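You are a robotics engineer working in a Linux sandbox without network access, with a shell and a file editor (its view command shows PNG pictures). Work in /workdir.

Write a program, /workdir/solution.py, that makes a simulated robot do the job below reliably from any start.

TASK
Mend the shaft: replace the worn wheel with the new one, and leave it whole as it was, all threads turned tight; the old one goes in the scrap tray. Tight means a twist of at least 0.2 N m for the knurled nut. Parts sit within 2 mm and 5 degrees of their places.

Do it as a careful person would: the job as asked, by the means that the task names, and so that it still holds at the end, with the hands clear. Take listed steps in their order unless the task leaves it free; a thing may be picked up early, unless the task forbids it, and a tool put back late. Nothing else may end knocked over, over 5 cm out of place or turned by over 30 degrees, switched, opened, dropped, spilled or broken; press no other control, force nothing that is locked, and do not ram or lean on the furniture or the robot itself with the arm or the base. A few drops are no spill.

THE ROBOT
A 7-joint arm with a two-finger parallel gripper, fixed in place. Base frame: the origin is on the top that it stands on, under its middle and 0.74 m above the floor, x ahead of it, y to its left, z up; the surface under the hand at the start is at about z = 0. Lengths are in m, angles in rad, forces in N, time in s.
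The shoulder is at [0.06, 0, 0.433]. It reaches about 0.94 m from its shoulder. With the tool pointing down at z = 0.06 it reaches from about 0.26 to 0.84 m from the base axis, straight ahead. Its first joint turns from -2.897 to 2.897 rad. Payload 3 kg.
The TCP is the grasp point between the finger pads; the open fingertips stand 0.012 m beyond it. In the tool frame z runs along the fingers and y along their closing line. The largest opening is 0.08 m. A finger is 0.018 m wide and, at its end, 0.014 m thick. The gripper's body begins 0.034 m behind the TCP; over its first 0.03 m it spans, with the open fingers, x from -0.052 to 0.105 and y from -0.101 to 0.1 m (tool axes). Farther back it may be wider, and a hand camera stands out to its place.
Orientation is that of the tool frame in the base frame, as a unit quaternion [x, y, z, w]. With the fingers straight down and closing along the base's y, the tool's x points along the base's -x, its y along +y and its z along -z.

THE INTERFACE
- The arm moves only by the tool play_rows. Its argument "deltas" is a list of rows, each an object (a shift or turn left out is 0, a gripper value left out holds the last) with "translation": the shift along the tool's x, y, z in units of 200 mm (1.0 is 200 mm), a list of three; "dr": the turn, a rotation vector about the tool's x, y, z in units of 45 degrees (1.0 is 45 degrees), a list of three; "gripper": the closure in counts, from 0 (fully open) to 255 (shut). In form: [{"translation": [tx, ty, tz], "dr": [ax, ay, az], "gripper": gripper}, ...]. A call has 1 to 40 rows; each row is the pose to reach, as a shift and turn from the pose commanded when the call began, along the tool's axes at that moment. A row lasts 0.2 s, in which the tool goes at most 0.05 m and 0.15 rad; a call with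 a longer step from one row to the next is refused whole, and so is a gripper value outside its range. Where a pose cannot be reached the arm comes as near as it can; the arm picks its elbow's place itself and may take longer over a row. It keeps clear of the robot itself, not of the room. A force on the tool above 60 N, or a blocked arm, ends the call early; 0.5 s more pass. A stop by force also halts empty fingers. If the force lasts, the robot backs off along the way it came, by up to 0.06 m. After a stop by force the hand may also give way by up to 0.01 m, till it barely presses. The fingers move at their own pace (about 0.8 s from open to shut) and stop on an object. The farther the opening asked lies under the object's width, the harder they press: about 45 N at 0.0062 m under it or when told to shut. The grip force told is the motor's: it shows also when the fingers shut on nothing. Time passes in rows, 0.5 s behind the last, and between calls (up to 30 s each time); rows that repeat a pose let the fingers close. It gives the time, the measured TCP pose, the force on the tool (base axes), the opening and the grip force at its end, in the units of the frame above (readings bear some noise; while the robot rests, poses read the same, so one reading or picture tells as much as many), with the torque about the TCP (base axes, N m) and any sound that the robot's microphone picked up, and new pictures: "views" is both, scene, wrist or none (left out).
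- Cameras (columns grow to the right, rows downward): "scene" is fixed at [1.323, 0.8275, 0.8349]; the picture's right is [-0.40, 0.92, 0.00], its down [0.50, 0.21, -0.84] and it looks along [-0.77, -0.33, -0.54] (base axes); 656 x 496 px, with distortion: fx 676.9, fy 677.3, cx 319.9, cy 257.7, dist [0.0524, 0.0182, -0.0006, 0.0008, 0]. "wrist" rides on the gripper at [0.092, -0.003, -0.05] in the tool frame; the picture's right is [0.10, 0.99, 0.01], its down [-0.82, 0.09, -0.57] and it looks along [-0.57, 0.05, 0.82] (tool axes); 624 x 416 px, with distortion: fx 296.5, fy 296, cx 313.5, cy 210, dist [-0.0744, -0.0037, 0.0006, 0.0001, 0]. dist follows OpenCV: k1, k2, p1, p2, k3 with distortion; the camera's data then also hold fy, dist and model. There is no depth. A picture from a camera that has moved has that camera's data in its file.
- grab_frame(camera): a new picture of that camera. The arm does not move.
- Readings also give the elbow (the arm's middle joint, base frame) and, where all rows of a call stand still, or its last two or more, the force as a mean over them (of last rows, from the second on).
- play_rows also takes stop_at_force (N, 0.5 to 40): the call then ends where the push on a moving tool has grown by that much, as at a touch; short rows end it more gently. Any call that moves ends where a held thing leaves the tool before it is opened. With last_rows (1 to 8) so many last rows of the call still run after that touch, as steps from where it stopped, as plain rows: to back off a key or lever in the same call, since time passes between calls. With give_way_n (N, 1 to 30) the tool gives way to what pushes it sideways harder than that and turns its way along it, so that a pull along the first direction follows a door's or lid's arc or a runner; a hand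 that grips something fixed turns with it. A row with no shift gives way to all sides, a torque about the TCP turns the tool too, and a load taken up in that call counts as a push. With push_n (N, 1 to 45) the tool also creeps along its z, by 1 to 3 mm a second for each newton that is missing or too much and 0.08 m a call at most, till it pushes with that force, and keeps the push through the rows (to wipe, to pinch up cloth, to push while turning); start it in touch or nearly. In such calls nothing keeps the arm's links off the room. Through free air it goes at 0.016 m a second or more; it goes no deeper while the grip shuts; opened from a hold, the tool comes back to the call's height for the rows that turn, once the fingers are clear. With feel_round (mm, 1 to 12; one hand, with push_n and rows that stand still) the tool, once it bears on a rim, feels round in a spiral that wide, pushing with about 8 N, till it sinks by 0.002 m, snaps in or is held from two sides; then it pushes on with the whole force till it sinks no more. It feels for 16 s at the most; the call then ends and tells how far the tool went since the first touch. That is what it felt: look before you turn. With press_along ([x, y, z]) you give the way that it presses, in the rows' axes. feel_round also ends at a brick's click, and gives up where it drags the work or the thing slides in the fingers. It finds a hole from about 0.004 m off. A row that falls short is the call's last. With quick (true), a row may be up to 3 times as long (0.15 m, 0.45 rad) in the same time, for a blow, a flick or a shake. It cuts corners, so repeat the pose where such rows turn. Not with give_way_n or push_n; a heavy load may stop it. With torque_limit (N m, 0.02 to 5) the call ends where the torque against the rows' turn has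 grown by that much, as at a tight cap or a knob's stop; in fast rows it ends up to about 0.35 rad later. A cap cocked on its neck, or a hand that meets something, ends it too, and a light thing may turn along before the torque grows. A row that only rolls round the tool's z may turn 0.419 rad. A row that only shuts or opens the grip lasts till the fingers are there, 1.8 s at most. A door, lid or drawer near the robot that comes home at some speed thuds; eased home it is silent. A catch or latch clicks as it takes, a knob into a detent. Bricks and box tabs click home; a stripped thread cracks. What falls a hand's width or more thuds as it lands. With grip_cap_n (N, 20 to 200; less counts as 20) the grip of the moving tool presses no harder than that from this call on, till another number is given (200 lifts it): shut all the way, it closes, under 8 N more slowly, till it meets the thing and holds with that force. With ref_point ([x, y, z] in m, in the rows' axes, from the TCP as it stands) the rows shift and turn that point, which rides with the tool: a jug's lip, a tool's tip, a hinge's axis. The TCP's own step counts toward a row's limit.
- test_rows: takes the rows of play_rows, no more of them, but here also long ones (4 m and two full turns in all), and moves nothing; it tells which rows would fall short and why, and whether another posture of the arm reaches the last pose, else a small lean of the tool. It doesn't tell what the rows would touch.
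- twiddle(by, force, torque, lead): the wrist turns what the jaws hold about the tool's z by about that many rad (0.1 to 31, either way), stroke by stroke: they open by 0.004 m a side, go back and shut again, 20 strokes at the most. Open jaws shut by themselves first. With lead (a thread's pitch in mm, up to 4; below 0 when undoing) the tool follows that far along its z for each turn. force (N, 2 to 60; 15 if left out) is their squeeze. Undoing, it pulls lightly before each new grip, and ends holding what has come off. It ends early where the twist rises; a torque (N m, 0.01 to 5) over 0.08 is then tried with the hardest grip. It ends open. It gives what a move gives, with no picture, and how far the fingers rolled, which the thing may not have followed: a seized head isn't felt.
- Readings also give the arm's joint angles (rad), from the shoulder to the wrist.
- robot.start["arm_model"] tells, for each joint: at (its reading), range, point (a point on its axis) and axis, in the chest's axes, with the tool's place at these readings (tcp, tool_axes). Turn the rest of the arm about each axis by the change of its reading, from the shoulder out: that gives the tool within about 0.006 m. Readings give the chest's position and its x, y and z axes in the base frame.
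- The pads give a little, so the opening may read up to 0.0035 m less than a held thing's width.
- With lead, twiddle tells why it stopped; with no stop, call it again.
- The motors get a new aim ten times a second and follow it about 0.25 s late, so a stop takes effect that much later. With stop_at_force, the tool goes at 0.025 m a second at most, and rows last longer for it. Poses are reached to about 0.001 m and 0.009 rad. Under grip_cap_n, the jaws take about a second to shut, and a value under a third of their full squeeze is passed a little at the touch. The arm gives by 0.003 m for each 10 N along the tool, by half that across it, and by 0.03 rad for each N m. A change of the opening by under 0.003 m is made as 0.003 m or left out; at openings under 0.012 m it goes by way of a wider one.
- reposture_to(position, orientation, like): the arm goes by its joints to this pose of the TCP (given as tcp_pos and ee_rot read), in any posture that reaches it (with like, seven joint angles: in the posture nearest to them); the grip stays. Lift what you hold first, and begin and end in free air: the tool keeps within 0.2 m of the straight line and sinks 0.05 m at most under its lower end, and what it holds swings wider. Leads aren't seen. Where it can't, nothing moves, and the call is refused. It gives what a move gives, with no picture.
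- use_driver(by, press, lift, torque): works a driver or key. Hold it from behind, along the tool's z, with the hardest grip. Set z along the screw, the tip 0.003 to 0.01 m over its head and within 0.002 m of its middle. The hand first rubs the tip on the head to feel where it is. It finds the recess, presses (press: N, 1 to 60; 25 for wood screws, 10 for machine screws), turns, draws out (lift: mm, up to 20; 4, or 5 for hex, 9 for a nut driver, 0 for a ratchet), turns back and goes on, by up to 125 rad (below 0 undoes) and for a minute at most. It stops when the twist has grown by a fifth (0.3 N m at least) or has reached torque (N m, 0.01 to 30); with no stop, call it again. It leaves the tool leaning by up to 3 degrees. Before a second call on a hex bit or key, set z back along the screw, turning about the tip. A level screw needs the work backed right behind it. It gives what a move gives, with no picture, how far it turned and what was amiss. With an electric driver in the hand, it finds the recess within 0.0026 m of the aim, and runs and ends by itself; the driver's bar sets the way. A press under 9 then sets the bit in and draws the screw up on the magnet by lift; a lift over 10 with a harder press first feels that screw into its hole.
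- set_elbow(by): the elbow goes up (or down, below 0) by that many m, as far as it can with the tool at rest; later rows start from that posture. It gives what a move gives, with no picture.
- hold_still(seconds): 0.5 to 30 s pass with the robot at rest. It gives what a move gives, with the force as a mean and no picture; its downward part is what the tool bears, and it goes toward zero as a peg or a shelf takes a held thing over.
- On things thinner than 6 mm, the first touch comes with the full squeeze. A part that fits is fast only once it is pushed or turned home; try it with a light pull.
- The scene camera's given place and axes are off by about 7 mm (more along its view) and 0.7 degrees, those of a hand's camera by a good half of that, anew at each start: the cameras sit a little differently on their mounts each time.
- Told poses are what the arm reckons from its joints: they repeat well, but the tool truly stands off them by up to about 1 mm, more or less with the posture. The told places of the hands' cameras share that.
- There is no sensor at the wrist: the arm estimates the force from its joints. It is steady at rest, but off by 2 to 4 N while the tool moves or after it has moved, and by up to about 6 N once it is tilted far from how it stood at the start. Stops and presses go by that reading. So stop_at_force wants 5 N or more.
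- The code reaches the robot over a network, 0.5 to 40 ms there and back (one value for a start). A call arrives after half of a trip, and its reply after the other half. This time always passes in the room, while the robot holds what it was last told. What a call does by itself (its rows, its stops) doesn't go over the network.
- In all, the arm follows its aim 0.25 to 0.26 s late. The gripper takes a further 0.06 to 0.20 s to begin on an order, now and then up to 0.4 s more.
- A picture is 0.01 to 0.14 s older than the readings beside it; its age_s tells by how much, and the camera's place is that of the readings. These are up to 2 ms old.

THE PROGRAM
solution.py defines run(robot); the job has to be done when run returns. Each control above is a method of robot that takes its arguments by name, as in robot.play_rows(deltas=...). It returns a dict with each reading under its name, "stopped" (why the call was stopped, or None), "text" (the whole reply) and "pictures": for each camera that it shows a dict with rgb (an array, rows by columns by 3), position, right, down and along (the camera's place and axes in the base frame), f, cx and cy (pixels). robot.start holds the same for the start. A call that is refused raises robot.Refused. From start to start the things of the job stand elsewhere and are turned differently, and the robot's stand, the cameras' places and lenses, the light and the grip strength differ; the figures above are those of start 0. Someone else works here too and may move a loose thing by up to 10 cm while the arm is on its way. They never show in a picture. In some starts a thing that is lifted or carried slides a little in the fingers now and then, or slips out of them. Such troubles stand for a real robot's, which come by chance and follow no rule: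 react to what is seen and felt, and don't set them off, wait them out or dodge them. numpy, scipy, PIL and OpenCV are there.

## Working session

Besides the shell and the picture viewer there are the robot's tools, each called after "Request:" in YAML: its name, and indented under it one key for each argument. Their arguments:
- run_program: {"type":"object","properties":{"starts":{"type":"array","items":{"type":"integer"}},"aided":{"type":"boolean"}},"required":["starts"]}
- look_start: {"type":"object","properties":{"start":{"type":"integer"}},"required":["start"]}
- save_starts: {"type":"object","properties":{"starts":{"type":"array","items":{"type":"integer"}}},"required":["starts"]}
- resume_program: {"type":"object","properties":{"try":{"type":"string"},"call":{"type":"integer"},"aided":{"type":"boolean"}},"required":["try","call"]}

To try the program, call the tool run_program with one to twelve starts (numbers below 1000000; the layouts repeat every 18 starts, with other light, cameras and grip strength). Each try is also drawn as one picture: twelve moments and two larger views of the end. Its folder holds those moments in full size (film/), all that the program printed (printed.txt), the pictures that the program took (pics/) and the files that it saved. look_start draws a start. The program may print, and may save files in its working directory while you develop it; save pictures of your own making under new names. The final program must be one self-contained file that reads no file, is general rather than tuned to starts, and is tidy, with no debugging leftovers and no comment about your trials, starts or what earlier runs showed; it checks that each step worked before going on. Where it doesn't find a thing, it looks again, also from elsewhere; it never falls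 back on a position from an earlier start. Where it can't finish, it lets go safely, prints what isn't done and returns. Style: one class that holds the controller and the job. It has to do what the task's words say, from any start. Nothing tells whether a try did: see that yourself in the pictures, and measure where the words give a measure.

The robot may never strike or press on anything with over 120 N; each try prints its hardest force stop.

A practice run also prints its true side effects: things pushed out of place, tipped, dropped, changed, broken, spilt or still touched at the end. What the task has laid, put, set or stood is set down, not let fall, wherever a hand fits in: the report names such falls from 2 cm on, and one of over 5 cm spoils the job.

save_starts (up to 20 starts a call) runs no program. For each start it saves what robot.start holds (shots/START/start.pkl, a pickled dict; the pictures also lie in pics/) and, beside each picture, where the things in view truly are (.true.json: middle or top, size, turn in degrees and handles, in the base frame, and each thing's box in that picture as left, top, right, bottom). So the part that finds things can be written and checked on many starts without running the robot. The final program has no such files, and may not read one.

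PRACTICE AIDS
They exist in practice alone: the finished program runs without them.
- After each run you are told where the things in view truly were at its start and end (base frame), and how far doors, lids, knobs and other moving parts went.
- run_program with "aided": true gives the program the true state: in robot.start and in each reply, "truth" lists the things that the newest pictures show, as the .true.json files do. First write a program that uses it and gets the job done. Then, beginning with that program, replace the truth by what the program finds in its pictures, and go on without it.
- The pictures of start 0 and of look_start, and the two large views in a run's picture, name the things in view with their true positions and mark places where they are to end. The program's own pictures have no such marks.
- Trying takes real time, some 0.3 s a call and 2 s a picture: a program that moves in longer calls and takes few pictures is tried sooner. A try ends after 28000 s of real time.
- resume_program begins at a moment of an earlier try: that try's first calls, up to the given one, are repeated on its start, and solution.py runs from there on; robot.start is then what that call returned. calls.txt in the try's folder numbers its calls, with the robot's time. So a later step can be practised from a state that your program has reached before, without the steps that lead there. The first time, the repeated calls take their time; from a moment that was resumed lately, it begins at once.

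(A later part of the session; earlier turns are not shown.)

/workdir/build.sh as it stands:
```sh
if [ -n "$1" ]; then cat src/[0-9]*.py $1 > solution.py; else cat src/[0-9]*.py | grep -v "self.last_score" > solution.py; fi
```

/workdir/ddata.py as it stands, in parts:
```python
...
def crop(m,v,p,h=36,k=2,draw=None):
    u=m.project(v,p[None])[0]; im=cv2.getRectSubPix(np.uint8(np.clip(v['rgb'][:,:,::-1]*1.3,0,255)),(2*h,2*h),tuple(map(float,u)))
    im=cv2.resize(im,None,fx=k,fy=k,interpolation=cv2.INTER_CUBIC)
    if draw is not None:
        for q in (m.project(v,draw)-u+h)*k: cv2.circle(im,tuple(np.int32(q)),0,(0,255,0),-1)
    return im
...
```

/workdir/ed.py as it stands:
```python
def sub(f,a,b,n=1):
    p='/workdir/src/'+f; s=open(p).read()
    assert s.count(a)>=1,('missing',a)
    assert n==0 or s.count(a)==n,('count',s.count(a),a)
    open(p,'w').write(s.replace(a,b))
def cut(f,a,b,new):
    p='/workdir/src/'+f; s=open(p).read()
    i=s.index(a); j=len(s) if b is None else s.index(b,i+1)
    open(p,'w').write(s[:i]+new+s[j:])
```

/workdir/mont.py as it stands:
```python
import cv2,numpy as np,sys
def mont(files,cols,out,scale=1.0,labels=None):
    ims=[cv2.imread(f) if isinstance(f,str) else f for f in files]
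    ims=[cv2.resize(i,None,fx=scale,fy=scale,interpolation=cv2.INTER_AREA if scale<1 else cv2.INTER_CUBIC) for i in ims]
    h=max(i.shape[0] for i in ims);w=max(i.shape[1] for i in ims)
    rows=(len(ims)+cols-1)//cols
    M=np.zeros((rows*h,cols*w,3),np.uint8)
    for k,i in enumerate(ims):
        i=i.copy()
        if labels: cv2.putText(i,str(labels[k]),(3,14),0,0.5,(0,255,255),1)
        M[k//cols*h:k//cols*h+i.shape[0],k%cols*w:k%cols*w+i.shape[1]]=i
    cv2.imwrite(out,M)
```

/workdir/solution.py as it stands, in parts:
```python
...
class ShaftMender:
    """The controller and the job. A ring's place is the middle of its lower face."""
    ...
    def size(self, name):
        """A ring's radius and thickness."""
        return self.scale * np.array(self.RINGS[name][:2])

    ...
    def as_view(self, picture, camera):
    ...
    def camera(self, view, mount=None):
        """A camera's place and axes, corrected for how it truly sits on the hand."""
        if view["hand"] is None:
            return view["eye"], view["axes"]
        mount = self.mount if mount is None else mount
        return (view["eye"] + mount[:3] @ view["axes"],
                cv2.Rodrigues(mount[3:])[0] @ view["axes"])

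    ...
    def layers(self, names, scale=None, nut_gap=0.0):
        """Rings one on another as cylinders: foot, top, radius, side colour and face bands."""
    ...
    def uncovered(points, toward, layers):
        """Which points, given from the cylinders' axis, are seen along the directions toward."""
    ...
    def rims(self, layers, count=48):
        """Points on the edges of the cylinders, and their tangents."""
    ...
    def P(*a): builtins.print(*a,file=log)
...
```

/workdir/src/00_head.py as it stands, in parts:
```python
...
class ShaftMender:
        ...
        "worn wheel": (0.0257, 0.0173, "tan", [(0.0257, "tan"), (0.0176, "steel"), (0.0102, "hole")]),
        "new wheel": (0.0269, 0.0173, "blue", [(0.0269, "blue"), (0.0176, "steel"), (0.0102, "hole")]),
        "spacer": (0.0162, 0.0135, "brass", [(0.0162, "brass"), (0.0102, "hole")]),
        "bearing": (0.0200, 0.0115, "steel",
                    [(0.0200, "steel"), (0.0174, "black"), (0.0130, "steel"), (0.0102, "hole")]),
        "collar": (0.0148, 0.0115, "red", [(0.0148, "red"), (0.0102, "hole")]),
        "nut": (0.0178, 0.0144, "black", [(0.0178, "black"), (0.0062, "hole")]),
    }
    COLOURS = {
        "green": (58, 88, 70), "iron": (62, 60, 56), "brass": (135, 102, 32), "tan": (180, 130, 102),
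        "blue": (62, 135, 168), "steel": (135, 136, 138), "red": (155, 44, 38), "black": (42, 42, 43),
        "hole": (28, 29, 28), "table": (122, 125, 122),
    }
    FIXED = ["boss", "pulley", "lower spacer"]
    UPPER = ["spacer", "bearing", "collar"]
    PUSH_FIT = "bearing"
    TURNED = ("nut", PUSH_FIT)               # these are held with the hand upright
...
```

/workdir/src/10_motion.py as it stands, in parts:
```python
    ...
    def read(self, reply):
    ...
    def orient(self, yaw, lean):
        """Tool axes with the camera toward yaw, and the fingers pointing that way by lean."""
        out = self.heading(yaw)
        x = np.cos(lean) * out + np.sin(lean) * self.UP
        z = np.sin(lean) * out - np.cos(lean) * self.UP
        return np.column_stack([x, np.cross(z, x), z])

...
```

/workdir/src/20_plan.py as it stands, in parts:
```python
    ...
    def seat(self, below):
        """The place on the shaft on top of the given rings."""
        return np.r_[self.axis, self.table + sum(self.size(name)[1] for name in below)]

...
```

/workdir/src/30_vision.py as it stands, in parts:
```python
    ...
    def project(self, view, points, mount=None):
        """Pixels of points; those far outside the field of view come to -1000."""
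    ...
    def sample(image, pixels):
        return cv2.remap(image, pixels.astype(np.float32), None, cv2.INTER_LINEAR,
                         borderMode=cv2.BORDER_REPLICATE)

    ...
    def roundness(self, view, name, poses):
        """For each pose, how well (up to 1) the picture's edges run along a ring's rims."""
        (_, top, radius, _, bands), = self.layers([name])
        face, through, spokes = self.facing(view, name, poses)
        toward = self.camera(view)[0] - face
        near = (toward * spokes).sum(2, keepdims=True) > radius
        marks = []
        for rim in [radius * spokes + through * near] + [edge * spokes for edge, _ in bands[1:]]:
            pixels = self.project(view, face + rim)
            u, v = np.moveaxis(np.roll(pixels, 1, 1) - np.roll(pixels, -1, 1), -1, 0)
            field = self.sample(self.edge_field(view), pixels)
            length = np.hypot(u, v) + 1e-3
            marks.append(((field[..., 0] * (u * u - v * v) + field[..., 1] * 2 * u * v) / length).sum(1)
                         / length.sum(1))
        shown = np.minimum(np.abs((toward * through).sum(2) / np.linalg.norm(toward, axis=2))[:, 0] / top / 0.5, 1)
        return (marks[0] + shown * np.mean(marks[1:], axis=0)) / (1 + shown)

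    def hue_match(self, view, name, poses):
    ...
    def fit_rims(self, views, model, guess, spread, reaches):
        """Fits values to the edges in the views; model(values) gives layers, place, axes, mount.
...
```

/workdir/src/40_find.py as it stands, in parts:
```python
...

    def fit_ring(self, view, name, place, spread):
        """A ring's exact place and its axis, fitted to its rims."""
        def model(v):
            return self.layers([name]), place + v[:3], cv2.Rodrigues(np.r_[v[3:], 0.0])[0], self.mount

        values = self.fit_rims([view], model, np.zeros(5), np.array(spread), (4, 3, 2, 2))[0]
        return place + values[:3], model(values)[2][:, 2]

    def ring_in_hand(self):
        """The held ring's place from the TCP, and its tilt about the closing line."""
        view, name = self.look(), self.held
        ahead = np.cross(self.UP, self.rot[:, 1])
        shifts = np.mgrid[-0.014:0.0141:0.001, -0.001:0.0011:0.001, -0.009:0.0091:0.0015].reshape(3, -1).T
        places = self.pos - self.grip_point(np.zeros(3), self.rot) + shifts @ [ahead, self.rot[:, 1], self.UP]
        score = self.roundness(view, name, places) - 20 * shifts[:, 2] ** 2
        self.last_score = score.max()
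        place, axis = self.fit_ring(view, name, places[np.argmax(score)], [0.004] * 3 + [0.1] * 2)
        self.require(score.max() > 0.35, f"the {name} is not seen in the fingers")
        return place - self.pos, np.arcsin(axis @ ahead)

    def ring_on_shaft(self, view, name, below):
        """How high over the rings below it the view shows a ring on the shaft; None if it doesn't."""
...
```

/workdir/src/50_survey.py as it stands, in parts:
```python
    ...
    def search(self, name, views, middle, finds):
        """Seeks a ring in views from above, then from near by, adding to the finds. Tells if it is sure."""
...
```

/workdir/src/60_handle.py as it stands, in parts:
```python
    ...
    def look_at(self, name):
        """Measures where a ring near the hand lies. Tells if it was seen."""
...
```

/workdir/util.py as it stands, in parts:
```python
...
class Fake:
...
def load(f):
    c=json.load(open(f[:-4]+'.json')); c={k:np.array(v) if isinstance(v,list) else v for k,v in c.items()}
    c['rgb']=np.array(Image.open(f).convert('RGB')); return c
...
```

```bash
cd /workdir && cat > marg.py <<'E'
import re,sys,glob
import numpy as np
for f in sorted(sum((glob.glob(f'runs/{p}*/log.txt') for p in sys.argv[1:]),[])):
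    L=open(f).read().split('\n'); o=[f.split('/')[1]]
    g=lambda key,pat:[float(x) for l in L if key in l for x in re.findall(pat,l)[:1]]
    h=g('= ring_in_hand',r'score ([-\d.]+)'); s=g('= ring_on_shaft',r'score ([-\d.]+)')
    la=[float(re.findall(r'([\d.]+)\] [\d.]+s',l)[0]) for l in L if '= spot_ring [[view]' in l]
    o+=['hand %.2f/%d'%(min(h or [9]),len(h)),'shaft %.2f'%min(s or [9]),'look',str(np.round(sorted(la)[:3],2))]
    o+=['tray '+' '.join(re.findall(r'score (.*?\])',l)[0] for l in L if '= sees_tray' in l).replace('  ','')]
    o+=['fitq %s'%np.round(g('= fit_shaft',r'-> ([\d.]+)')[-1:],2)]
    gaps={}
    for l in L:
        mm=re.search(r'= ring_on_shaft \[view ([a-z ]+) \[.*-> ([-\d.]+)',l)
        if mm: gaps[mm[1]]=float(mm[2])
    o+=['gaps',str(np.round(np.array(list(gaps.values()))*1e3,1))]
    F=[np.linalg.norm(eval(x)) for l in L for x in re.findall(r' F (\[[^\]]*\])',l)]
    o+=['Fmax %.0f'%max(F)]
    print(' '.join(o))
E
python3 marg.py 027; grep -E "TRUTH new|inspect|!!!|take_stock|TRUTH worn|TRUTH ball|askew|spot_ring \[\[view( view)*\] new" runs/027_start1/log.txt | cut -c1-170 | head -90
```

```text
027_start1 hand 0.65/5 shaft 0.44 look [0.   0.   0.45] tray [1. 466.] fitq [0.57] gaps [ 0.  -0.1 -1.4 -0.7 -0.3] Fmax 26
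027_start17 hand 0.75/6 shaft 0.52 look [0.63 0.65 0.77] tray [1. 408.] fitq [0.6] gaps [-0.3 -1.5 -1.3  1.5  0.5] Fmax 16
027_start7 hand 0.69/5 shaft 0.48 look [0.66 0.67 0.71] tray [1. 655.] fitq [0.63] gaps [ 1.  -0.2 -2.  -0.1 -1.8] Fmax 19
027_start9 hand 0.69/9 shaft 0.42 look [0.68 0.74 0.74] tray [1. 373.] fitq [0.68] gaps [ 0.3 -0.8 -1.6 -0.4 -1.1] Fmax 28
        TRUTH new wheel [0.727, 0.256] [-0.003, 0.015] 0
        TRUTH ball bearing [0.481, 0.228] [0.092, 0.104] 0
        TRUTH worn wheel [0.481, 0.228] [0.06, 0.078] 0
  = spot_ring [[view view view view] new wheel [0.4814 0.2282] 0.5000 0.0030] -> [[ 0.7284  0.2562 -0.0029] 0.7503] 0.7s   
        TRUTH ball bearing [0.471, 0.098] [-0.003, 0.009] 0
        TRUTH worn wheel [0.572, -0.042] [-0.003, 0.015] 0
        TRUTH new wheel [0.66, 0.219] [-0.003, 0.015] 0
  = spot_ring [[view] new wheel [ 0.7284  0.2562 -0.0029] 0.0150 0.0015] -> [[ 0.7134  0.2412 -0.0023] 0.0000] 0.0s   
  = spot_ring [[view] new wheel [ 0.7284  0.2562 -0.0029] 0.1200 0.0015] -> [[ 0.6084  0.1362 -0.0023] 0.0000] 0.1s   
!!! Trouble: the new wheel is not where it was.
>> take_stock []
  = spot_ring [[view view view view] new wheel [ 0.7284  0.2562 -0.0029] 0.0090 0.0030] -> [[ 0.7194  0.2472 -0.0023] 0.0000] 0.1s   
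  = spot_ring [[view view view view] new wheel [0.4815 0.2282 0.433 ] 0.5100 0.0030] -> [[ 0.6585  0.2192 -0.0023] 0.7424] 0.7s   
  = inspect [bearing [ 0.4705  0.0972 -0.0024]] -> [[ 0.4708  0.0971 -0.0023  0.6419  0.1317] 0.6970] 2.1s   
  = spot_ring [[view] new wheel [ 0.6585  0.2192 -0.0023] 0.0150 0.0015] -> [[ 0.66    0.2192 -0.0023] 0.7611] 0.0s   
        TRUTH new wheel [0.482, 0.228] [0.149, 0.168] 0
        TRUTH new wheel [0.481, 0.228] [0.06, 0.078] 0
>> pick_up_askew [bearing]
        TRUTH ball bearing [0.453, 0.018] [-0.003, 0.009] 0
!!! Trouble: the bearing slipped out of the fingers.
>> take_stock []
        TRUTH ball bearing [0.469, 0.063] [-0.003, 0.009] 0
  = inspect [bearing [ 0.4752  0.0954 -0.0023]] -> [[ 0.4688  0.0634 -0.0017  5.3104  0.3411] 0.6818] 1.6s   
>> pick_up_askew [bearing]
        TRUTH ball bearing [0.351, 0.298] [-0.003, 0.009] 0
        TRUTH ball bearing [0.483, 0.23] [0.149, 0.161] 0
        TRUTH ball bearing [0.481, 0.228] [0.092, 0.104] 0
!!! Trouble: the worn wheel slipped out of the fingers.
>> take_stock []
        TRUTH worn wheel [0.632, 0.048] [-0.003, 0.051] 90
  = inspect [worn wheel [ 0.6486  0.1137 -0.0023]] -> [[0.6325 0.0475 0.0151 1.5456 1.5809] 0.5359] 1.1s   
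  = inspect [worn wheel [ 0.6315  0.0452 -0.0023]] -> [[0.633  0.0478 0.0146 1.5441 1.5473] 0.5678] 1.7s   
  = inspect [worn wheel [ 0.684   0.2973 -0.0023]] -> [[0.7144 0.304  0.0152 1.9221 1.1769] 0.2736] 1.6s   
  = inspect [worn wheel [ 0.633   0.2883 -0.0023]] -> [[0.5818 0.3185 0.0039 0.2579 1.2312] 0.2769] 1.6s   
  = inspect [worn wheel [ 0.54    0.4413 -0.0023]] -> [[0.601  0.4028 0.0226 1.9855 1.5696] 0.2355] 1.5s   
>> pick_up_askew [worn wheel]
        TRUTH worn wheel [0.569, 0.076] [-0.003, 0.015] 0
        TRUTH worn wheel [0.669, 0.357] [0.045, 0.064] 0
        TRUTH worn wheel [0.67, 0.357] [0.001, 0.019] 0
!!! The shaft is mended.
```

```bash
cd /workdir && for r in 027_start1 027_start7 027_start9 027_start17; do echo $r; grep "= ring_on_shaft" runs/$r/log.txt | sed -E 's/.*view ([a-z ]+) \[.*-> ([-0-9.a-zA-Z]+).*score (.*)/\1 \2 \3/' | tr -s ' ' | tr '\n' '|'; echo; done; grep -A8 ">> wring\|>> press_home" runs/027_start17/log.txt | grep -v "pic\|grab" | sed -E 's/j \[[^]]*\]//' | cut -c1-150; grep -A25 "lower_over_shaft \[new" runs/027_start9/log.txt | grep -v "pic\|grab\|fit_ring" | sed -E 's/j \[[^]]*\]//' | cut -c1-150
```

```text
027_start1
nut 0.0001 0.69 |nut 0.0034 0.75 |nut 0.0059 0.74 |nut 0.0086 0.8 |new wheel -0.0001 0.6 |spacer -0.0014 0.46 |bearing -0.0007 0.44 |collar -0.0003 0.5 |nut 0.0099 0.61 |nut 0.0056 0.73 |nut 0.0016 0.52 |nut 0.0000 0.54 |
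027_start7
nut 0.0014 0.65 |nut 0.0043 0.76 |nut 0.0067 0.7 |nut 0.0092 0.77 |new wheel -0.0002 0.61 |spacer -0.0020 0.49 |bearing -0.0001 0.56 |collar -0.0018 0.48 |nut 0.0113 0.75 |nut 0.0074 0.71 |nut 0.0030 0.64 |nut 0.0010 0.52 |
027_start9
nut -0.0001 0.78 |nut 0.0028 0.67 |nut 0.0049 0.7 |nut 0.0078 0.77 |nut 0.0101 0.75 |new wheel -0.0008 0.63 |spacer -0.0016 0.42 |bearing -0.0004 0.49 |collar -0.0011 0.6 |nut 0.0106 0.83 |nut 0.0058 0.75 |nut 0.0019 0.63 |nut 0.0003 0.59 |
027_start17
nut 0.0007 0.74 |nut 0.0037 0.68 |nut 0.0060 0.65 |nut 0.0086 0.67 |nut 0.0114 0.68 |new wheel -0.0015 0.67 |spacer -0.0013 0.52 |bearing 0.0015 0.53 |collar 0.0005 0.55 |nut 0.0118 0.79 |nut 0.0073 0.76 |nut 0.0031 0.69 |nut -0.0003 0.53 |
>> wring [0.1274]
      #112 play_rows 40 {'stop_at_force': 35} t 324.3 [0.4433, 0.0418, 0.1114] F [-1.8, -0.1, -4.0] w 0.0388 40.1   
      #113 play_rows 40 {'stop_at_force': 35} t 332.8 [0.4442, 0.0418, 0.1262] F [0.1, 1.0, -0.2] w 0.0388 39.9   
      #114 play_rows 4 {'stop_at_force': 35} t 334.1 [0.4439, 0.0421, 0.1272] F [-0.6, 0.4, -1.8] w 0.0388 40.4   
      #115 play_rows 1  t 334.9 [0.4436, 0.042, 0.1294] F [-0.3, 0.8, -2.3] w 0.0388 40.4   
      #116 play_rows 8 {'stop_at_force': 25} t 337.0 [0.4436, 0.0418, 0.1688] F [-0.2, -0.2, -1.3] w 0.0388 40.1   
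>> park []
  = stance_at [bearing [ 0.5739 -0.048  -0.0049] 0.0000] -> [2.7138 arr(3, 3)] 0.1s  swing -60 
  = stance_at [bearing [ 0.5739 -0.048  -0.0049] 0.0000] -> [2.7138 arr(3, 3)] 0.1s  swing -60 
--
>> wring [0.1002]
      #232 play_rows 40 {'stop_at_force': 35} t 533.3 [0.4401, 0.0405, 0.1124] F [1.0, 6.2, 8.9] w 0.0388 39.1   
      #233 play_rows 32 {'stop_at_force': 35} t 540.2 [0.4398, 0.0416, 0.1037] F [1.1, 3.2, 6.5] w 0.0388 39.8   
      #234 play_rows 1  t 540.9 [0.4398, 0.0416, 0.1037] F [3.5, 3.5, -1.4] w 0.0388 39.4   
      #235 play_rows 2 {'grip_cap_n': 200} t 542.5 [0.4398, 0.0416, 0.1037] F [-0.8, 1.2, -1.1] w 0.0547 0.0   
      #236 play_rows 1  t 543.2 [0.44, 0.0417, 0.1067] F [-0.5, 0.8, -1.5] w 0.0547 0.1   
      #237 play_rows 13 {'stop_at_force': 25} t 546.3 [0.4395, 0.0419, 0.1689] F [0.0, 0.1, -0.8] w 0.0547 0.0   
      #238 test_rows every row is in reach
      #239 play_rows 1  t 547.1 [0.4442, 0.042, 0.1735] F [0.1, 0.3, -0.5] w 0.0547 0.1   
>> press_home [bearing]
      #240 play_rows 2 {'grip_cap_n': 200} t 548.4 [0.4442, 0.042, 0.1734] F [0.1, 0.1, -0.5] w 0.0275 0.0   
      #241 play_rows 18 {'stop_at_force': 35} t 552.8 [0.4441, 0.0419, 0.1134] F [0.4, 2.8, 1.5] w 0.0275 0.0  STOP: stopped in row 18: the force on t
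      #242 play_rows 1  t 553.5 [0.4441, 0.0417, 0.1163] F [0.2, 2.4, -0.6] w 0.0275 0.2   
      #243 play_rows 11 {'stop_at_force': 25} t 556.2 [0.4435, 0.0419, 0.1688] F [0.1, 0.7, 0.7] w 0.0275 0.0   
        TRUTH ball bearing [0.444, 0.042] [0.089, 0.101] 0
  = fit_ring [view bearing [0.4439 0.042  0.0899] [0.0003 0.0003 0.0030 0.0100 0.0100]] -> [[0.4439 0.0421 0.0895] [0.0019 0.0019 1.    ]] 0.0s   
>> lower_over_shaft [new wheel 0.0559 0.0050]
  = stance_at [new wheel [0.4882 0.0234 0.0559] 0.7854] -> [2.8250 arr(3, 3)] 0.1s  swing -0 
      #156 test_rows every row is in reach
      #157 play_rows 14  t 401.3 [0.4911, 0.0232, 0.1622] F [-0.4, -0.7, -0.9] w 0.0536 56.2   
        TRUTH new wheel [0.489, 0.023] [0.145, 0.163] 0
  = ring_in_hand [] -> [[-0.0016  0.0004 -0.0181] 0.0310] 0.1s score 0.8  ring at [0.4895 0.0236 0.1441]
      #159 play_rows 1  t 402.1 [0.4899, 0.023, 0.1598] F [-0.9, -0.8, 1.0] w 0.0536 57.1   
      #160 play_rows 32 {'stop_at_force': 10} t 409.0 [0.4901, 0.0232, 0.0725] F [0.9, 1.0, 2.7] w 0.0536 56.1  STOP: stopped in row 32: the force on 
      #161 play_rows 2 {'grip_cap_n': 200} t 410.4 [0.4901, 0.0232, 0.0725] F [0.8, 1.0, 2.1] w 0.0688 0.1   
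      #162 play_rows 1  t 411.1 [0.49, 0.0235, 0.0756] F [0.0, -0.4, 0.5] w 0.0688 0.0   
      #163 play_rows 19 {'stop_at_force': 25} t 415.4 [0.4895, 0.0235, 0.1688] F [-0.7, 0.0, -0.3] w 0.0688 0.1   
      #164 test_rows every row is in reach
      #165 play_rows 7  t 417.4 [0.4877, 0.0235, 0.1726] F [1.5, 0.1, 1.0] w 0.0688 0.1   
        TRUTH brass spacer-low [0.488, 0.023] [0.042, 0.056] 0
        TRUTH new wheel [0.488, 0.023] [0.056, 0.073] 0
  = ring_on_shaft [view new wheel [boss pulley lower spacer]] -> -0.0008 0.1s score 0.63  
  = persist [fit new wheel] -> True 0.6s   
>> persist [fit spacer]
STATE 166
```

```bash
cd /workdir && for r in 027_start17 027_start9; do grep -A32 "lower_over_shaft \[bear" runs/$r/log.txt | grep -v "pic\|grab\|fit_ring\|stance\|test_rows" | sed -E 's/j \[[^]]*\]//; s/STOP: stopped in row ([0-9]+).*/STOP\1/' | cut -c1-150 | sed '/>> wring/,$d'; done;  for r in 027_start1 027_start7 027_start9 027_start17; do echo $r; grep -B2 "= ring_in_hand" runs/$r/log.txt | grep "TRUTH\|ring_in" | sed -E 's/.*-> //; s/ +/ /g' | tr '\n' ' ' | sed 's/TRUTH/\n/g'; echo; done
```

```text
>> lower_over_shaft [bearing 0.0879 0.0050]
      #228 play_rows 20  t 520.5 [0.4435, 0.0423, 0.159] F [0.3, 1.0, -0.7] w 0.0388 40.4   
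        TRUTH ball bearing [0.447, 0.042] [0.144, 0.156] 0
  = ring_in_hand [] -> [[ 0.0052  0.001  -0.0152] -0.0114] 0.1s score 0.75  ring at [0.4487 0.0433 0.1438]
      #230 play_rows 1  t 521.3 [0.4384, 0.0411, 0.1564] F [0.6, 1.3, -0.6] w 0.0388 39.6   
      #231 play_rows 21 {'stop_at_force': 10} t 524.8 [0.4401, 0.0414, 0.1203] F [1.1, 2.3, 0.1] w 0.0388 39.8  STOP15
>> lower_over_shaft [bearing 0.0871 0.0050]
      #252 play_rows 17  t 546.4 [0.4881, 0.0233, 0.1585] F [-0.2, 0.5, 0.4] w 0.0394 56.2   
        TRUTH ball bearing [0.488, 0.023] [0.144, 0.156] 0
  = ring_in_hand [] -> [[ 0.0014  0.0001 -0.0155] -0.0238] 0.1s score 0.69  ring at [0.4895 0.0234 0.143 ]
      #254 play_rows 1  t 547.2 [0.4864, 0.0235, 0.1558] F [-1.2, -0.8, 0.3] w 0.0394 56.6   
      #255 play_rows 21 {'stop_at_force': 10} t 550.9 [0.4877, 0.023, 0.1173] F [0.3, 1.5, 0.3] w 0.0394 56.1  STOP16
027_start1
 
 new wheel [0.482, 0.228] [0.149, 0.168] 0 [[-0.0007 -0.0008 -0.0175] 0.0332] 0.1s score 0.79 ring at [0.4826 0.2279 0.149 ]  
 brass spacer [0.481, 0.228] [0.146, 0.161] 1 [[-0.0021 -0.0011 -0.0219] -0.0159] 0.1s score 0.78 ring at [0.4812 0.2279 0.1444]  
 ball bearing [0.483, 0.23] [0.149, 0.161] 0 [[ 0.0045 0.0035 -0.0158] -0.0080] 0.1s score 0.65 ring at [0.4856 0.232 0.1478]  
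 end collar [0.482, 0.229] [0.15, 0.161] 0 [[-0.0016 -0.0008 -0.0181] 0.0253] 0.1s score 0.78 ring at [0.4819 0.2292 0.1486]  
 knurled nut [0.481, 0.228] [0.148, 0.163] 0 [[ 0.0025 0.0017 -0.0159] -0.0008] 0.1s score 0.75 ring at [0.484 0.23 0.1469] 
027_start7
 
 new wheel [0.599, 0.494] [0.143, 0.161] 0 [[-0.0009 0.0018 -0.0168] 0.0243] 0.1s score 0.82 ring at [0.5991 0.4934 0.1428]  
 brass spacer [0.6, 0.494] [0.142, 0.156] 0 [[ 0.002 -0.0016 -0.0179] -0.0132] 0.1s score 0.77 ring at [0.5999 0.4931 0.1411]  
 ball bearing [0.599, 0.493] [0.143, 0.154] 0 [[ 0.0006 0.0017 -0.0145] -0.0261] 0.1s score 0.69 ring at [0.5995 0.4947 0.1413]  
 end collar [0.598, 0.493] [0.143, 0.155] 0 [[ 0.0012 -0.0009 -0.0184] 0.0123] 0.1s score 0.76 ring at [0.5979 0.4932 0.1416]  
 knurled nut [0.6, 0.494] [0.143, 0.157] 0 [[ 0.0021 0.002 -0.0153] 0.0209] 0.1s score 0.82 ring at [0.6018 0.4957 0.1416] 
027_start9
 
 new wheel [0.489, 0.023] [0.145, 0.163] 0 [[-0.0016 0.0004 -0.0181] 0.0310] 0.1s score 0.8 ring at [0.4895 0.0236 0.1441]  
 brass spacer [0.488, 0.023] [0.144, 0.158] 0 [[-0.0013 -0.0001 -0.0184] 0.0218] 0.1s score 0.81 ring at [0.4886 0.0232 0.1426]  
 ball bearing [0.488, 0.023] [0.144, 0.156] 0 [[ 0.0014 0.0001 -0.0155] -0.0238] 0.1s score 0.69 ring at [0.4895 0.0234 0.143 ]  
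 end collar [0.488, 0.023] [0.145, 0.156] 0 [[-0.0021 -0. -0.0164] 0.0032] 0.1s score 0.78 ring at [0.4883 0.0232 0.1446]  
 knurled nut [0.489, 0.023] [0.144, 0.159] 0 [[ 0.0047 0.0005 -0.0155] 0.0363] 0.1s score 0.9 ring at [0.4923 0.0236 0.1429]  
 knurled nut [0.484, 0.022] [0.133, 0.149] 1 [[ 0.0045 0.0005 -0.0153] 0.0475] 0.1s score 0.88 ring at [0.4872 0.0229 0.1323]  
 knurled nut [0.484, 0.023] [0.134, 0.149] 1 [[ 0.0046 0.0005 -0.0153] 0.0454] 0.1s score 0.89 ring at [0.4874 0.023 0.1331]  
 knurled nut [0.484, 0.025] [0.134, 0.15] 1 [[ 0.0047 0.0007 -0.0151] 0.0508] 0.1s score 0.84 ring at [0.4872 0.0254 0.1334]  
 knurled nut [0.484, 0.021] [0.134, 0.149] 1 [[ 0.005 0.0005 -0.015 ] 0.0509] 0.1s score 0.88 ring at [0.4874 0.0218 0.1326] 
027_start17
 
 new wheel [0.443, 0.042] [0.145, 0.162] 0 [[-0.002 -0.0001 -0.017 ] 0.0119] 0.1s score 0.78 ring at [0.4434 0.0421 0.1446]  
 brass spacer [0.444, 0.042] [0.144, 0.158] 0 [[-0.0019 0.0004 -0.0178] 0.0288] 0.1s score 0.78 ring at [0.4439 0.0428 0.144 ]  
 ball bearing [0.447, 0.042] [0.144, 0.156] 0 [[ 0.0052 0.001 -0.0152] -0.0114] 0.1s score 0.75 ring at [0.4487 0.0433 0.1438]  
 end collar [0.443, 0.042] [0.144, 0.156] 0 [[-0.0018 -0.0001 -0.0177] 0.0281] 0.1s score 0.8 ring at [0.4434 0.0421 0.1438]  
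 knurled nut [0.443, 0.042] [0.144, 0.159] 0 [[ 0.0033 0.0005 -0.0151] -0.0034] 0.1s score 0.89 ring at [0.4462 0.0424 0.1436]  
 knurled nut [0.441, 0.041] [0.132, 0.15] 6 [[ 0.0033 0.0005 -0.015 ] 0.1007] 0.1s score 0.75 ring at [0.4445 0.0415 0.1332] 
```

```bash
cd /workdir && sed -n 49,70p util.py; cat > rdata.py <<'E'
# pictures of logged runs with hand pose and truth
from util import *
import re
from solution import ShaftMender
TN={'nut':'knurled nut','collar':'end collar','bearing':'ball bearing','spacer':'brass spacer','new wheel':'new wheel','worn wheel':'worn wheel'}
def events(pat,key):
    for f in sorted(glob.glob(f'runs/{pat}*/log.txt')):
        d=os.path.dirname(f); s=int(d.split('start')[1]); m=ShaftMender(Fake(s)); T={}
        W=sorted(glob.glob(d+'/pics/*_wrist.png')); c0=load(W[0]); 
        R0=np.array([c0['right'],c0['down'],c0['along']]); Rt=np.diag([-1.,1,-1]); A=R0@Rt; off=None; w=.08
        for l in open(f):
            if l.startswith('STATE'): m.__dict__.update(pickle.load(open(d+'/state_%s.pkl'%l.split()[1],'rb')))
            if off is None and l.startswith('STATE'): off=(np.array(c0['position'])-m.pos)@m.rot; A=R0@m.rot
            x=re.search(r' w ([\d.]+) ',l)
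            if x: w=float(x[1])
            if l.startswith('      pic'): k=int(l.split()[1])
            x=re.match(r'\s+TRUTH (.*?) (\[.*?\]) (\[.*?\]) (\d+)',l)
            if x: T[x[1]]=(eval(x[2]),eval(x[3]),int(x[4]))
            x=re.search(r'(?:lower_over_shaft \[|ring_on_shaft \[view |spot_ring \[\[view\] )([a-z]+(?: wheel)?)',l)
            if x: name=x[1]
            if '= '+key in l:
                c=load(W[k]); m.rot=np.array([c['right'],c['down'],c['along']]).T@A; m.pos=np.array(c['position'])-m.rot@off; m.width=w
                m.held=name if key=='ring_in_hand' else None
                t=T[TN[name]]
                yield d[5:],m,name,m.as_view(c,'wrist'),np.r_[t[0],np.mean(t[1])-m.size(name)[1]/2],l
E
cat > t_h.py <<'E'
from rdata import *
from ddata import crop
ims=[]
for r,m,n,v,p,l in events('027','ring_in_hand'):
    if n in('nut','bearing') and len(ims)<4:
        L=m.layers([n]); P=m.rims(L)[0]; P=P[m.uncovered(P,m.camera(v)[0]-P-p,L)]
        ims.append(crop(m,v,p+[0,0,.007],h=70,k=3,draw=P+p))
mont(ims,2,'v/a.png')
E
python3 t_h.py
```

```text
def load(f):
    c=json.load(open(f[:-4]+'.json')); c={k:np.array(v) if isinstance(v,list) else v for k,v in c.items()}
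    c['rgb']=np.array(Image.open(f).convert('RGB')); return c
def pics(run,cam='wrist'): return [load(f) for f in sorted(glob.glob(f'runs/{run}/pics/*_{cam}.png'))]
```

View /workdir/v/a.png

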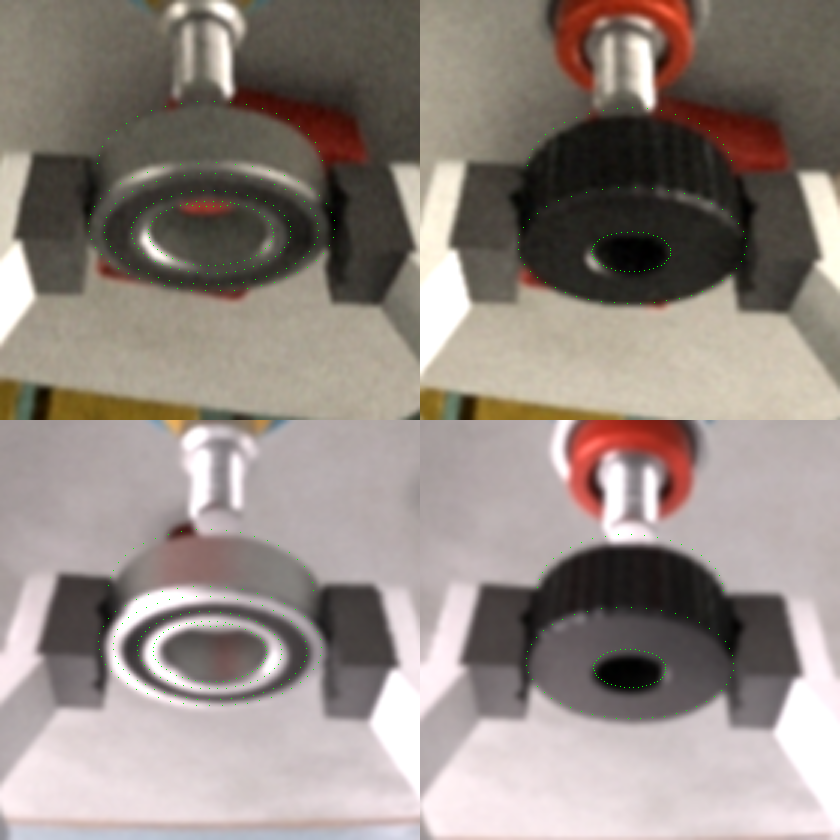

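```bash
cd /workdir && cat > t_h.py <<'E'
from rdata import *
import collections
E=collections.defaultdict(list)
old=ShaftMender.layers
def patch(c):
    def layers(s,names,*a,**k):
        L=old(s,names,*a,**k)
        if len(names)==1:
            f,t,r,sd,b=L[0]; L=[(f+c,t-c,r-c,sd,[(b[0][0]-c,b[0][1])]+b[1:])]
        return L
    ShaftMender.layers=layers
for pat in('023','027'):
  for r,m,n,v,p,l in events(pat,'ring_in_hand'):
    if 'start17' in r and pat=='023' and n=='bearing': continue
    m.look=lambda: v; ah=np.cross(m.UP,m.rot[:,1])
    for c in(0,.0002,.0004,.0006):
        patch(c)
        try: o,t=m.ring_in_hand()
        except RuntimeError: continue
        e=m.pos+o-p
        if abs(t)<.1: E[n,round(np.degrees(np.arcsin(m.rot[2,0]))/45),c].append([e@ah,e@m.rot[:,1],e[2]])
for k in sorted(E): print(k,len(E[k]),(np.mean(E[k],0)*1e3).round(1),(np.std(E[k],0)*1e3).round(1))
E
python3 t_h.py
```

```text
('bearing', 0, 0) 4 [-2.   0.6 -0.9] [0.5 0.4 0.6]
('bearing', 0, 0.0002) 4 [-1.6  0.5 -0.6] [1.  0.5 1.3]
('bearing', 0, 0.0004) 4 [-0.8  0.4  0. ] [0.7 0.3 0.4]
('bearing', 0, 0.0006) 4 [-0.2  0.5  0.3] [0.7 0.3 0.6]
('bearing', 1, 0) 3 [ 0.   0.  -0.8] [0.8 0.5 0.6]
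('bearing', 1, 0.0002) 3 [ 0.3  0.  -0. ] [0.9 0.5 0.5]
('bearing', 1, 0.0004) 3 [0.4 0.1 0.6] [1.  0.6 0.3]
('bearing', 1, 0.0006) 3 [0.7 0.1 1.4] [1.1 0.6 0.3]
('collar', 1, 0) 12 [ 0.6 -0.3 -0.2] [0.7 0.5 0.6]
('collar', 1, 0.0002) 12 [ 1.  -0.4  1. ] [0.8 0.5 0.7]
('collar', 1, 0.0004) 12 [ 1.5 -0.4  2.7] [0.8 0.6 0.7]
('collar', 1, 0.0006) 12 [ 2.  -0.5  4.2] [0.8 0.6 0.7]
('new wheel', 1, 0) 26 [ 0.7 -0.3 -0.2] [0.9 0.5 0.3]
('new wheel', 1, 0.0002) 26 [ 0.9 -0.4  0.5] [0.9 0.5 0.4]
('new wheel', 1, 0.0004) 26 [ 1.2 -0.4  1.2] [0.9 0.5 0.4]
('new wheel', 1, 0.0006) 26 [ 1.4 -0.5  1.8] [1.  0.6 0.5]
('nut', 0, 0) 11 [-2.6  0.1 -1.1] [0.9 0.4 0.5]
('nut', 0, 0.0002) 12 [-1.1  0.1 -0.1] [0.9 0.3 0.6]
('nut', 0, 0.0004) 12 [0.3 0.  0.8] [0.9 0.3 0.7]
('nut', 0, 0.0006) 12 [ 1.6 -0.   1.7] [0.9 0.3 0.8]
('spacer', 1, 0) 8 [ 0.1  0.3 -0.6] [0.7 0.6 0.9]
('spacer', 1, 0.0002) 8 [0.4 0.3 0.6] [0.7 0.6 1.3]
('spacer', 1, 0.0004) 8 [0.8 0.2 2. ] [0.8 0.6 1.4]
('spacer', 1, 0.0006) 8 [0.9 0.3 2.5] [0.8 0.6 1.7]
```

```bash
cd /workdir && python3 - <<'E'
from ed import *
sub('00_head.py','''    COLOURS = {''','''    BEVELS = {"bearing": 0.0005, "nut": 0.0003}  # by so much their bevelled rims look smaller
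    COLOURS = {''')
cut('40_find.py','    def fit_ring','    def ring_in_hand','''    def fit_ring(self, view, name, place, spread):
        """A ring's exact place and its axis, fitted to its rims."""
        (_, top, radius, side, bands), = self.layers([name])
        bevel = self.BEVELS.get(name, 0.0)
        shape = [(bevel, top - bevel, radius - bevel, side, [(radius - bevel, side)] + bands[1:])]

        def model(v):
            return shape, place + v[:3], cv2.Rodrigues(np.r_[v[3:], 0.0])[0], self.mount

        values = self.fit_rims([view], model, np.zeros(5), np.array(spread), (4, 3, 2, 2))[0]
        return place + values[:3], model(values)[2][:, 2]

''')
E
sh build.sh src/dev_log.py; cat > t_h2.py <<'E'
from rdata import *
import collections
E=collections.defaultdict(list)
for pat in('023','027'):
  for r,m,n,v,p,l in events(pat,'spot_ring [[view] '):
    m.look=lambda: v; ah=np.cross(m.UP,m.rot[:,1]); m.loose[n]=p+[.002,.001,0]
    if m.look_at(n):
        e=m.loose[n]-p; E[n,round(np.degrees(np.arcsin(m.rot[2,0]))/45)].append([e@ah,e@m.rot[:,1],e[2]])
for k in sorted(E): print(k,len(E[k]),(np.mean(E[k],0)*1e3).round(1),(np.std(E[k],0)*1e3).round(1),(np.abs(E[k]).max(0)*1e3).round(1))
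print(m.orient(0,0)[:,0],np.cross(m.UP,m.orient(0,0)[:,1]))
E
python3 t_h2.py;  grep -A22 "pick_up \[bear" runs/027_start17/log.txt | grep -v "pic\|grab\|test_rows" | sed -E 's/j \[[^]]*\]//; s/STOP: stopped in row ([0-9]+).*/STOP\1/' | cut -c1-170
```

```text
('bearing', 0) 15 [1.5 0.2 0.3] [1.4 1.1 0.4] [3.9 2.7 0.9]
('bearing', 1) 8 [-0.1  0.1  0.3] [0.7 0.3 0.3] [1.3 0.6 0.7]
('collar', 1) 15 [-0.   0.1  0.4] [0.5 0.6 0.3] [1.1 1.3 0.8]
('new wheel', 0) 9 [ 0.5 -0.2  0.6] [0.4 0.4 0.5] [1.3 0.7 1.2]
('new wheel', 1) 13 [0.4 0.  0.3] [0.6 0.5 0.4] [1.7 1.  1.2]
('nut', 0) 15 [0.5 0.2 0.4] [0.3 0.3 0.2] [1.  0.9 0.8]
('spacer', 1) 18 [-0.   0.   0.4] [0.7 0.6 0.3] [2.  1.9 0.9]
('worn wheel', 0) 18 [0.4 0.  0.5] [0.7 0.3 0.4] [2.  0.8 1.2]
('worn wheel', 1) 10 [0.2 0.2 0.5] [0.5 0.5 0.4] [1.  1.  1.3]
[1. 0. 0.] [ 1.  0. -0.]
      #218 play_rows 17  t 507.1 [0.5723, -0.046, 0.06] F [-1.2, -0.1, -1.2] w 0.0466 0.0   
      #219 play_rows 1  t 507.8 [0.5725, -0.0445, 0.0541] F [-1.1, -0.5, -0.8] w 0.0466 0.1   
      #220 play_rows 2 {'grip_cap_n': 200} t 508.9 [0.5724, -0.0447, 0.054] F [0.0, -0.7, -1.0] w 0.0547 0.0   
  = spot_ring [[view] bearing [ 0.5725 -0.0451 -0.0049] 0.0150 0.0015] -> [[ 0.5725 -0.0451 -0.0049] 0.6306] 0.0s   
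  = fit_ring [view bearing [ 0.5725 -0.0451 -0.0049] [0.0030 0.0030 0.0003 0.0100 0.0100]] -> [[ 0.5725 -0.0452 -0.0049] [-0.0014  0.0008  1.    ]] 0.0s   
>> grasp [bearing [ 0.5725 -0.0452 -0.0049] arr(3, 3)]
      #222 play_rows 1  t 509.7 [0.5723, -0.0447, 0.0491] F [0.0, -1.3, -1.0] w 0.0547 0.0   
      #223 play_rows 9 {'stop_at_force': 10} t 512.0 [0.5726, -0.0453, 0.0088] F [-0.6, 0.8, 0.2] w 0.0547 0.0   
      #224 play_rows 2 {'grip_cap_n': 200} t 513.3 [0.5727, -0.0453, 0.0089] F [-0.2, 0.8, 0.3] w 0.0388 39.7   
      #225 play_rows 1  t 514.1 [0.5728, -0.0451, 0.0118] F [-1.0, 0.6, -1.3] w 0.0388 39.3   
      #226 play_rows 6 {'stop_at_force': 25} t 515.8 [0.5725, -0.0454, 0.0386] F [-0.7, 0.3, -0.9] w 0.0388 39.4   
>> lower_over_shaft [bearing 0.0879 0.0050]
  = stance_at [bearing [0.4439 0.042  0.0879] 0.0000] -> [1.8473 arr(3, 3)] 0.1s  swing -0 
      #228 play_rows 20  t 520.5 [0.4435, 0.0423, 0.159] F [0.3, 1.0, -0.7] w 0.0388 40.4   
        TRUTH ball bearing [0.447, 0.042] [0.144, 0.156] 0
  = fit_ring [view bearing [0.4504 0.044  0.1421] [0.0040 0.0040 0.0040 0.1000 0.1000]] -> [[0.4487 0.0433 0.1438] [ 0.0117 -0.0022  0.9999]] 0.0s   
```

```bash
cd /workdir && cat > t_h3.py <<'E'
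from rdata import *
from ddata import crop
ims=[];Lb=[]
for r,m,n,v,p,l in events('027','spot_ring [[view] '):
    if n=='bearing' and len(ims)<12:
        m.look=lambda: v; m.loose[n]=p+[.002,.001,0]; m.look_at(n); q=m.loose[n]
        L=m.layers([n]); P=m.rims(L,24)[0]; P=P[m.uncovered(P,m.camera(v)[0]-P-p,L)]
        ims.append(crop(m,v,p+[0,0,.007],h=50,k=2,draw=P+q)); Lb.append('%.1f'%(1e3*np.linalg.norm((q-p)[:2])))
mont(ims,4,'v/a.png',labels=Lb)
E
python3 t_h3.py
```

```text
(no output)
```

View /workdir/v/a.png

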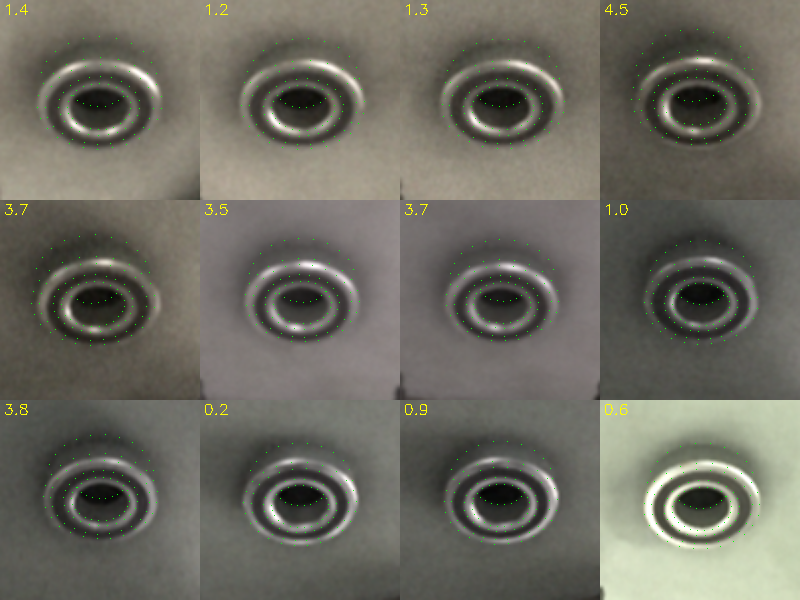

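```bash
cd /workdir && python3 - <<'E'
from ed import *
sub('30_vision.py','''        return (marks[0] + shown * np.mean(marks[1:], axis=0)) / (1 + shown)
''','''        score = (marks[0] + shown * np.mean(marks[1:], axis=0)) / (1 + shown)
        return score * (0.75 + 0.4 * self.dark_seal(view, face, spokes, bands)) if name == "bearing" else score

    def dark_seal(self, view, face, spokes, bands):
        """For each face of a bearing, the share of the spokes on which the seal is darker than both races."""
        outer, seal, inner = (self.sample(view["tones"], self.project(view, face + (a + b) / 2 * spokes))[..., 0]
                              for (a, _), (b, _) in zip(bands, bands[1:]))
        return np.mean(seal < np.minimum(outer, inner), axis=1)
''')
E
sh build.sh src/dev_log.py; python3 t_h2.py | head -2; sed -i 's/for c in(0,.0002,.0004,.0006)/for c in(0,)/' t_h.py; python3 t_h.py; cat > t_h4.py <<'E'
from rdata import *
from ddata import crop
ims=[];Lb=[]
for pat in('023','027'):
  for r,m,n,v,p,l in events(pat,'ring_on_shaft'):
    below=m.FIXED+['new wheel']+m.UPPER; below=below[:below.index(n)] if n!='nut' else below
    if p[2]-m.seat(below)[2]>.0015 or n=='new wheel': continue
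    g=m.ring_on_shaft(v,n,below)
    if m.last_score<.56 and len(ims)<21:
        q=m.seat(below); L=m.layers([n]); P=m.rims(L,24)[0]; P=P[m.uncovered(P,m.camera(v)[0]-P-p,L)]
        ims.append(crop(m,v,p+[0,0,.007],h=64,k=1,draw=P+q)); Lb.append('%.2f'%m.last_score)
mont(ims,7,'v/a.png',labels=Lb)
E
python3 t_h4.py
```

```text
('bearing', 0) 15 [0.6 0.4 0.3] [0.4 0.6 0.4] [1.2 1.1 0.9]
('bearing', 1) 8 [-0.1  0.1  0.3] [0.7 0.3 0.3] [1.3 0.6 0.7]
('bearing', 0, 0) 4 [-1.2  0.6 -0.3] [0.7 0.3 0.7]
('bearing', 1, 0) 3 [0.5 0.  0.7] [1.  0.5 0.3]
('collar', 1, 0) 12 [ 0.6 -0.3 -0.2] [0.7 0.5 0.6]
('new wheel', 1, 0) 26 [ 0.7 -0.3 -0.2] [0.9 0.5 0.3]
('nut', 0, 0) 12 [-0.5  0.   0.3] [0.9 0.3 0.6]
('spacer', 1, 0) 8 [ 0.1  0.3 -0.6] [0.7 0.6 0.9]
```

View /workdir/v/a.png

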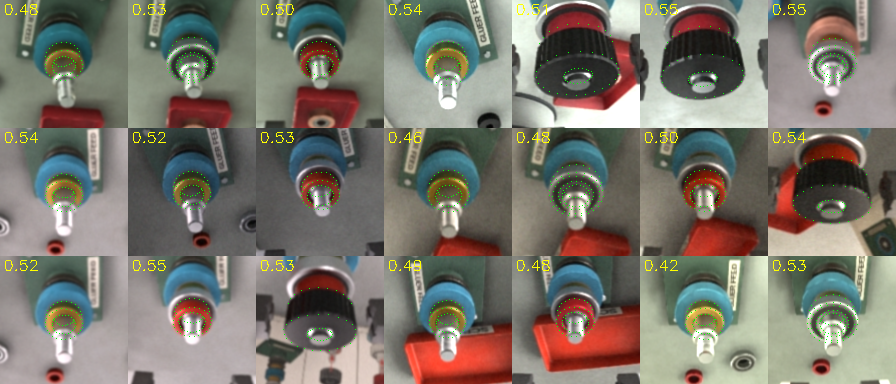

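```bash
cd /workdir && cat > t_h5.py <<'E'
from rdata import *
import collections
E=collections.defaultdict(list)
for pat in('023','027'):
  for r,m,n,v,p,l in events(pat,'ring_on_shaft'):
    al=m.FIXED+['new wheel']+m.UPPER+['nut']
    if n=='nut' or p[2]-m.seat(al[:al.index(n)])[2]>.003: continue
    k=al.index(n)+1; m.ring_on_shaft(v,al[k],al[:k]); E[al[k]].append(round(float(m.last_score),2))
print(dict(E))
E
python3 t_h5.py
```

```text
{'spacer': [0.0, 0.0, 0.0, 0.0, 0.0, 0.0, 0.0, 0.0], 'bearing': [0.14, 0.18, 0.09, 0.13, 0.15, 0.11, 0.0, 0.17], 'collar': [0.01, 0.0, 0.0, 0.0, 0.0, 0.0, 0.11, 0.0], 'nut': [0.2, 0.33, 0.35, 0.23, 0.28, 0.0, 0.29]}
```

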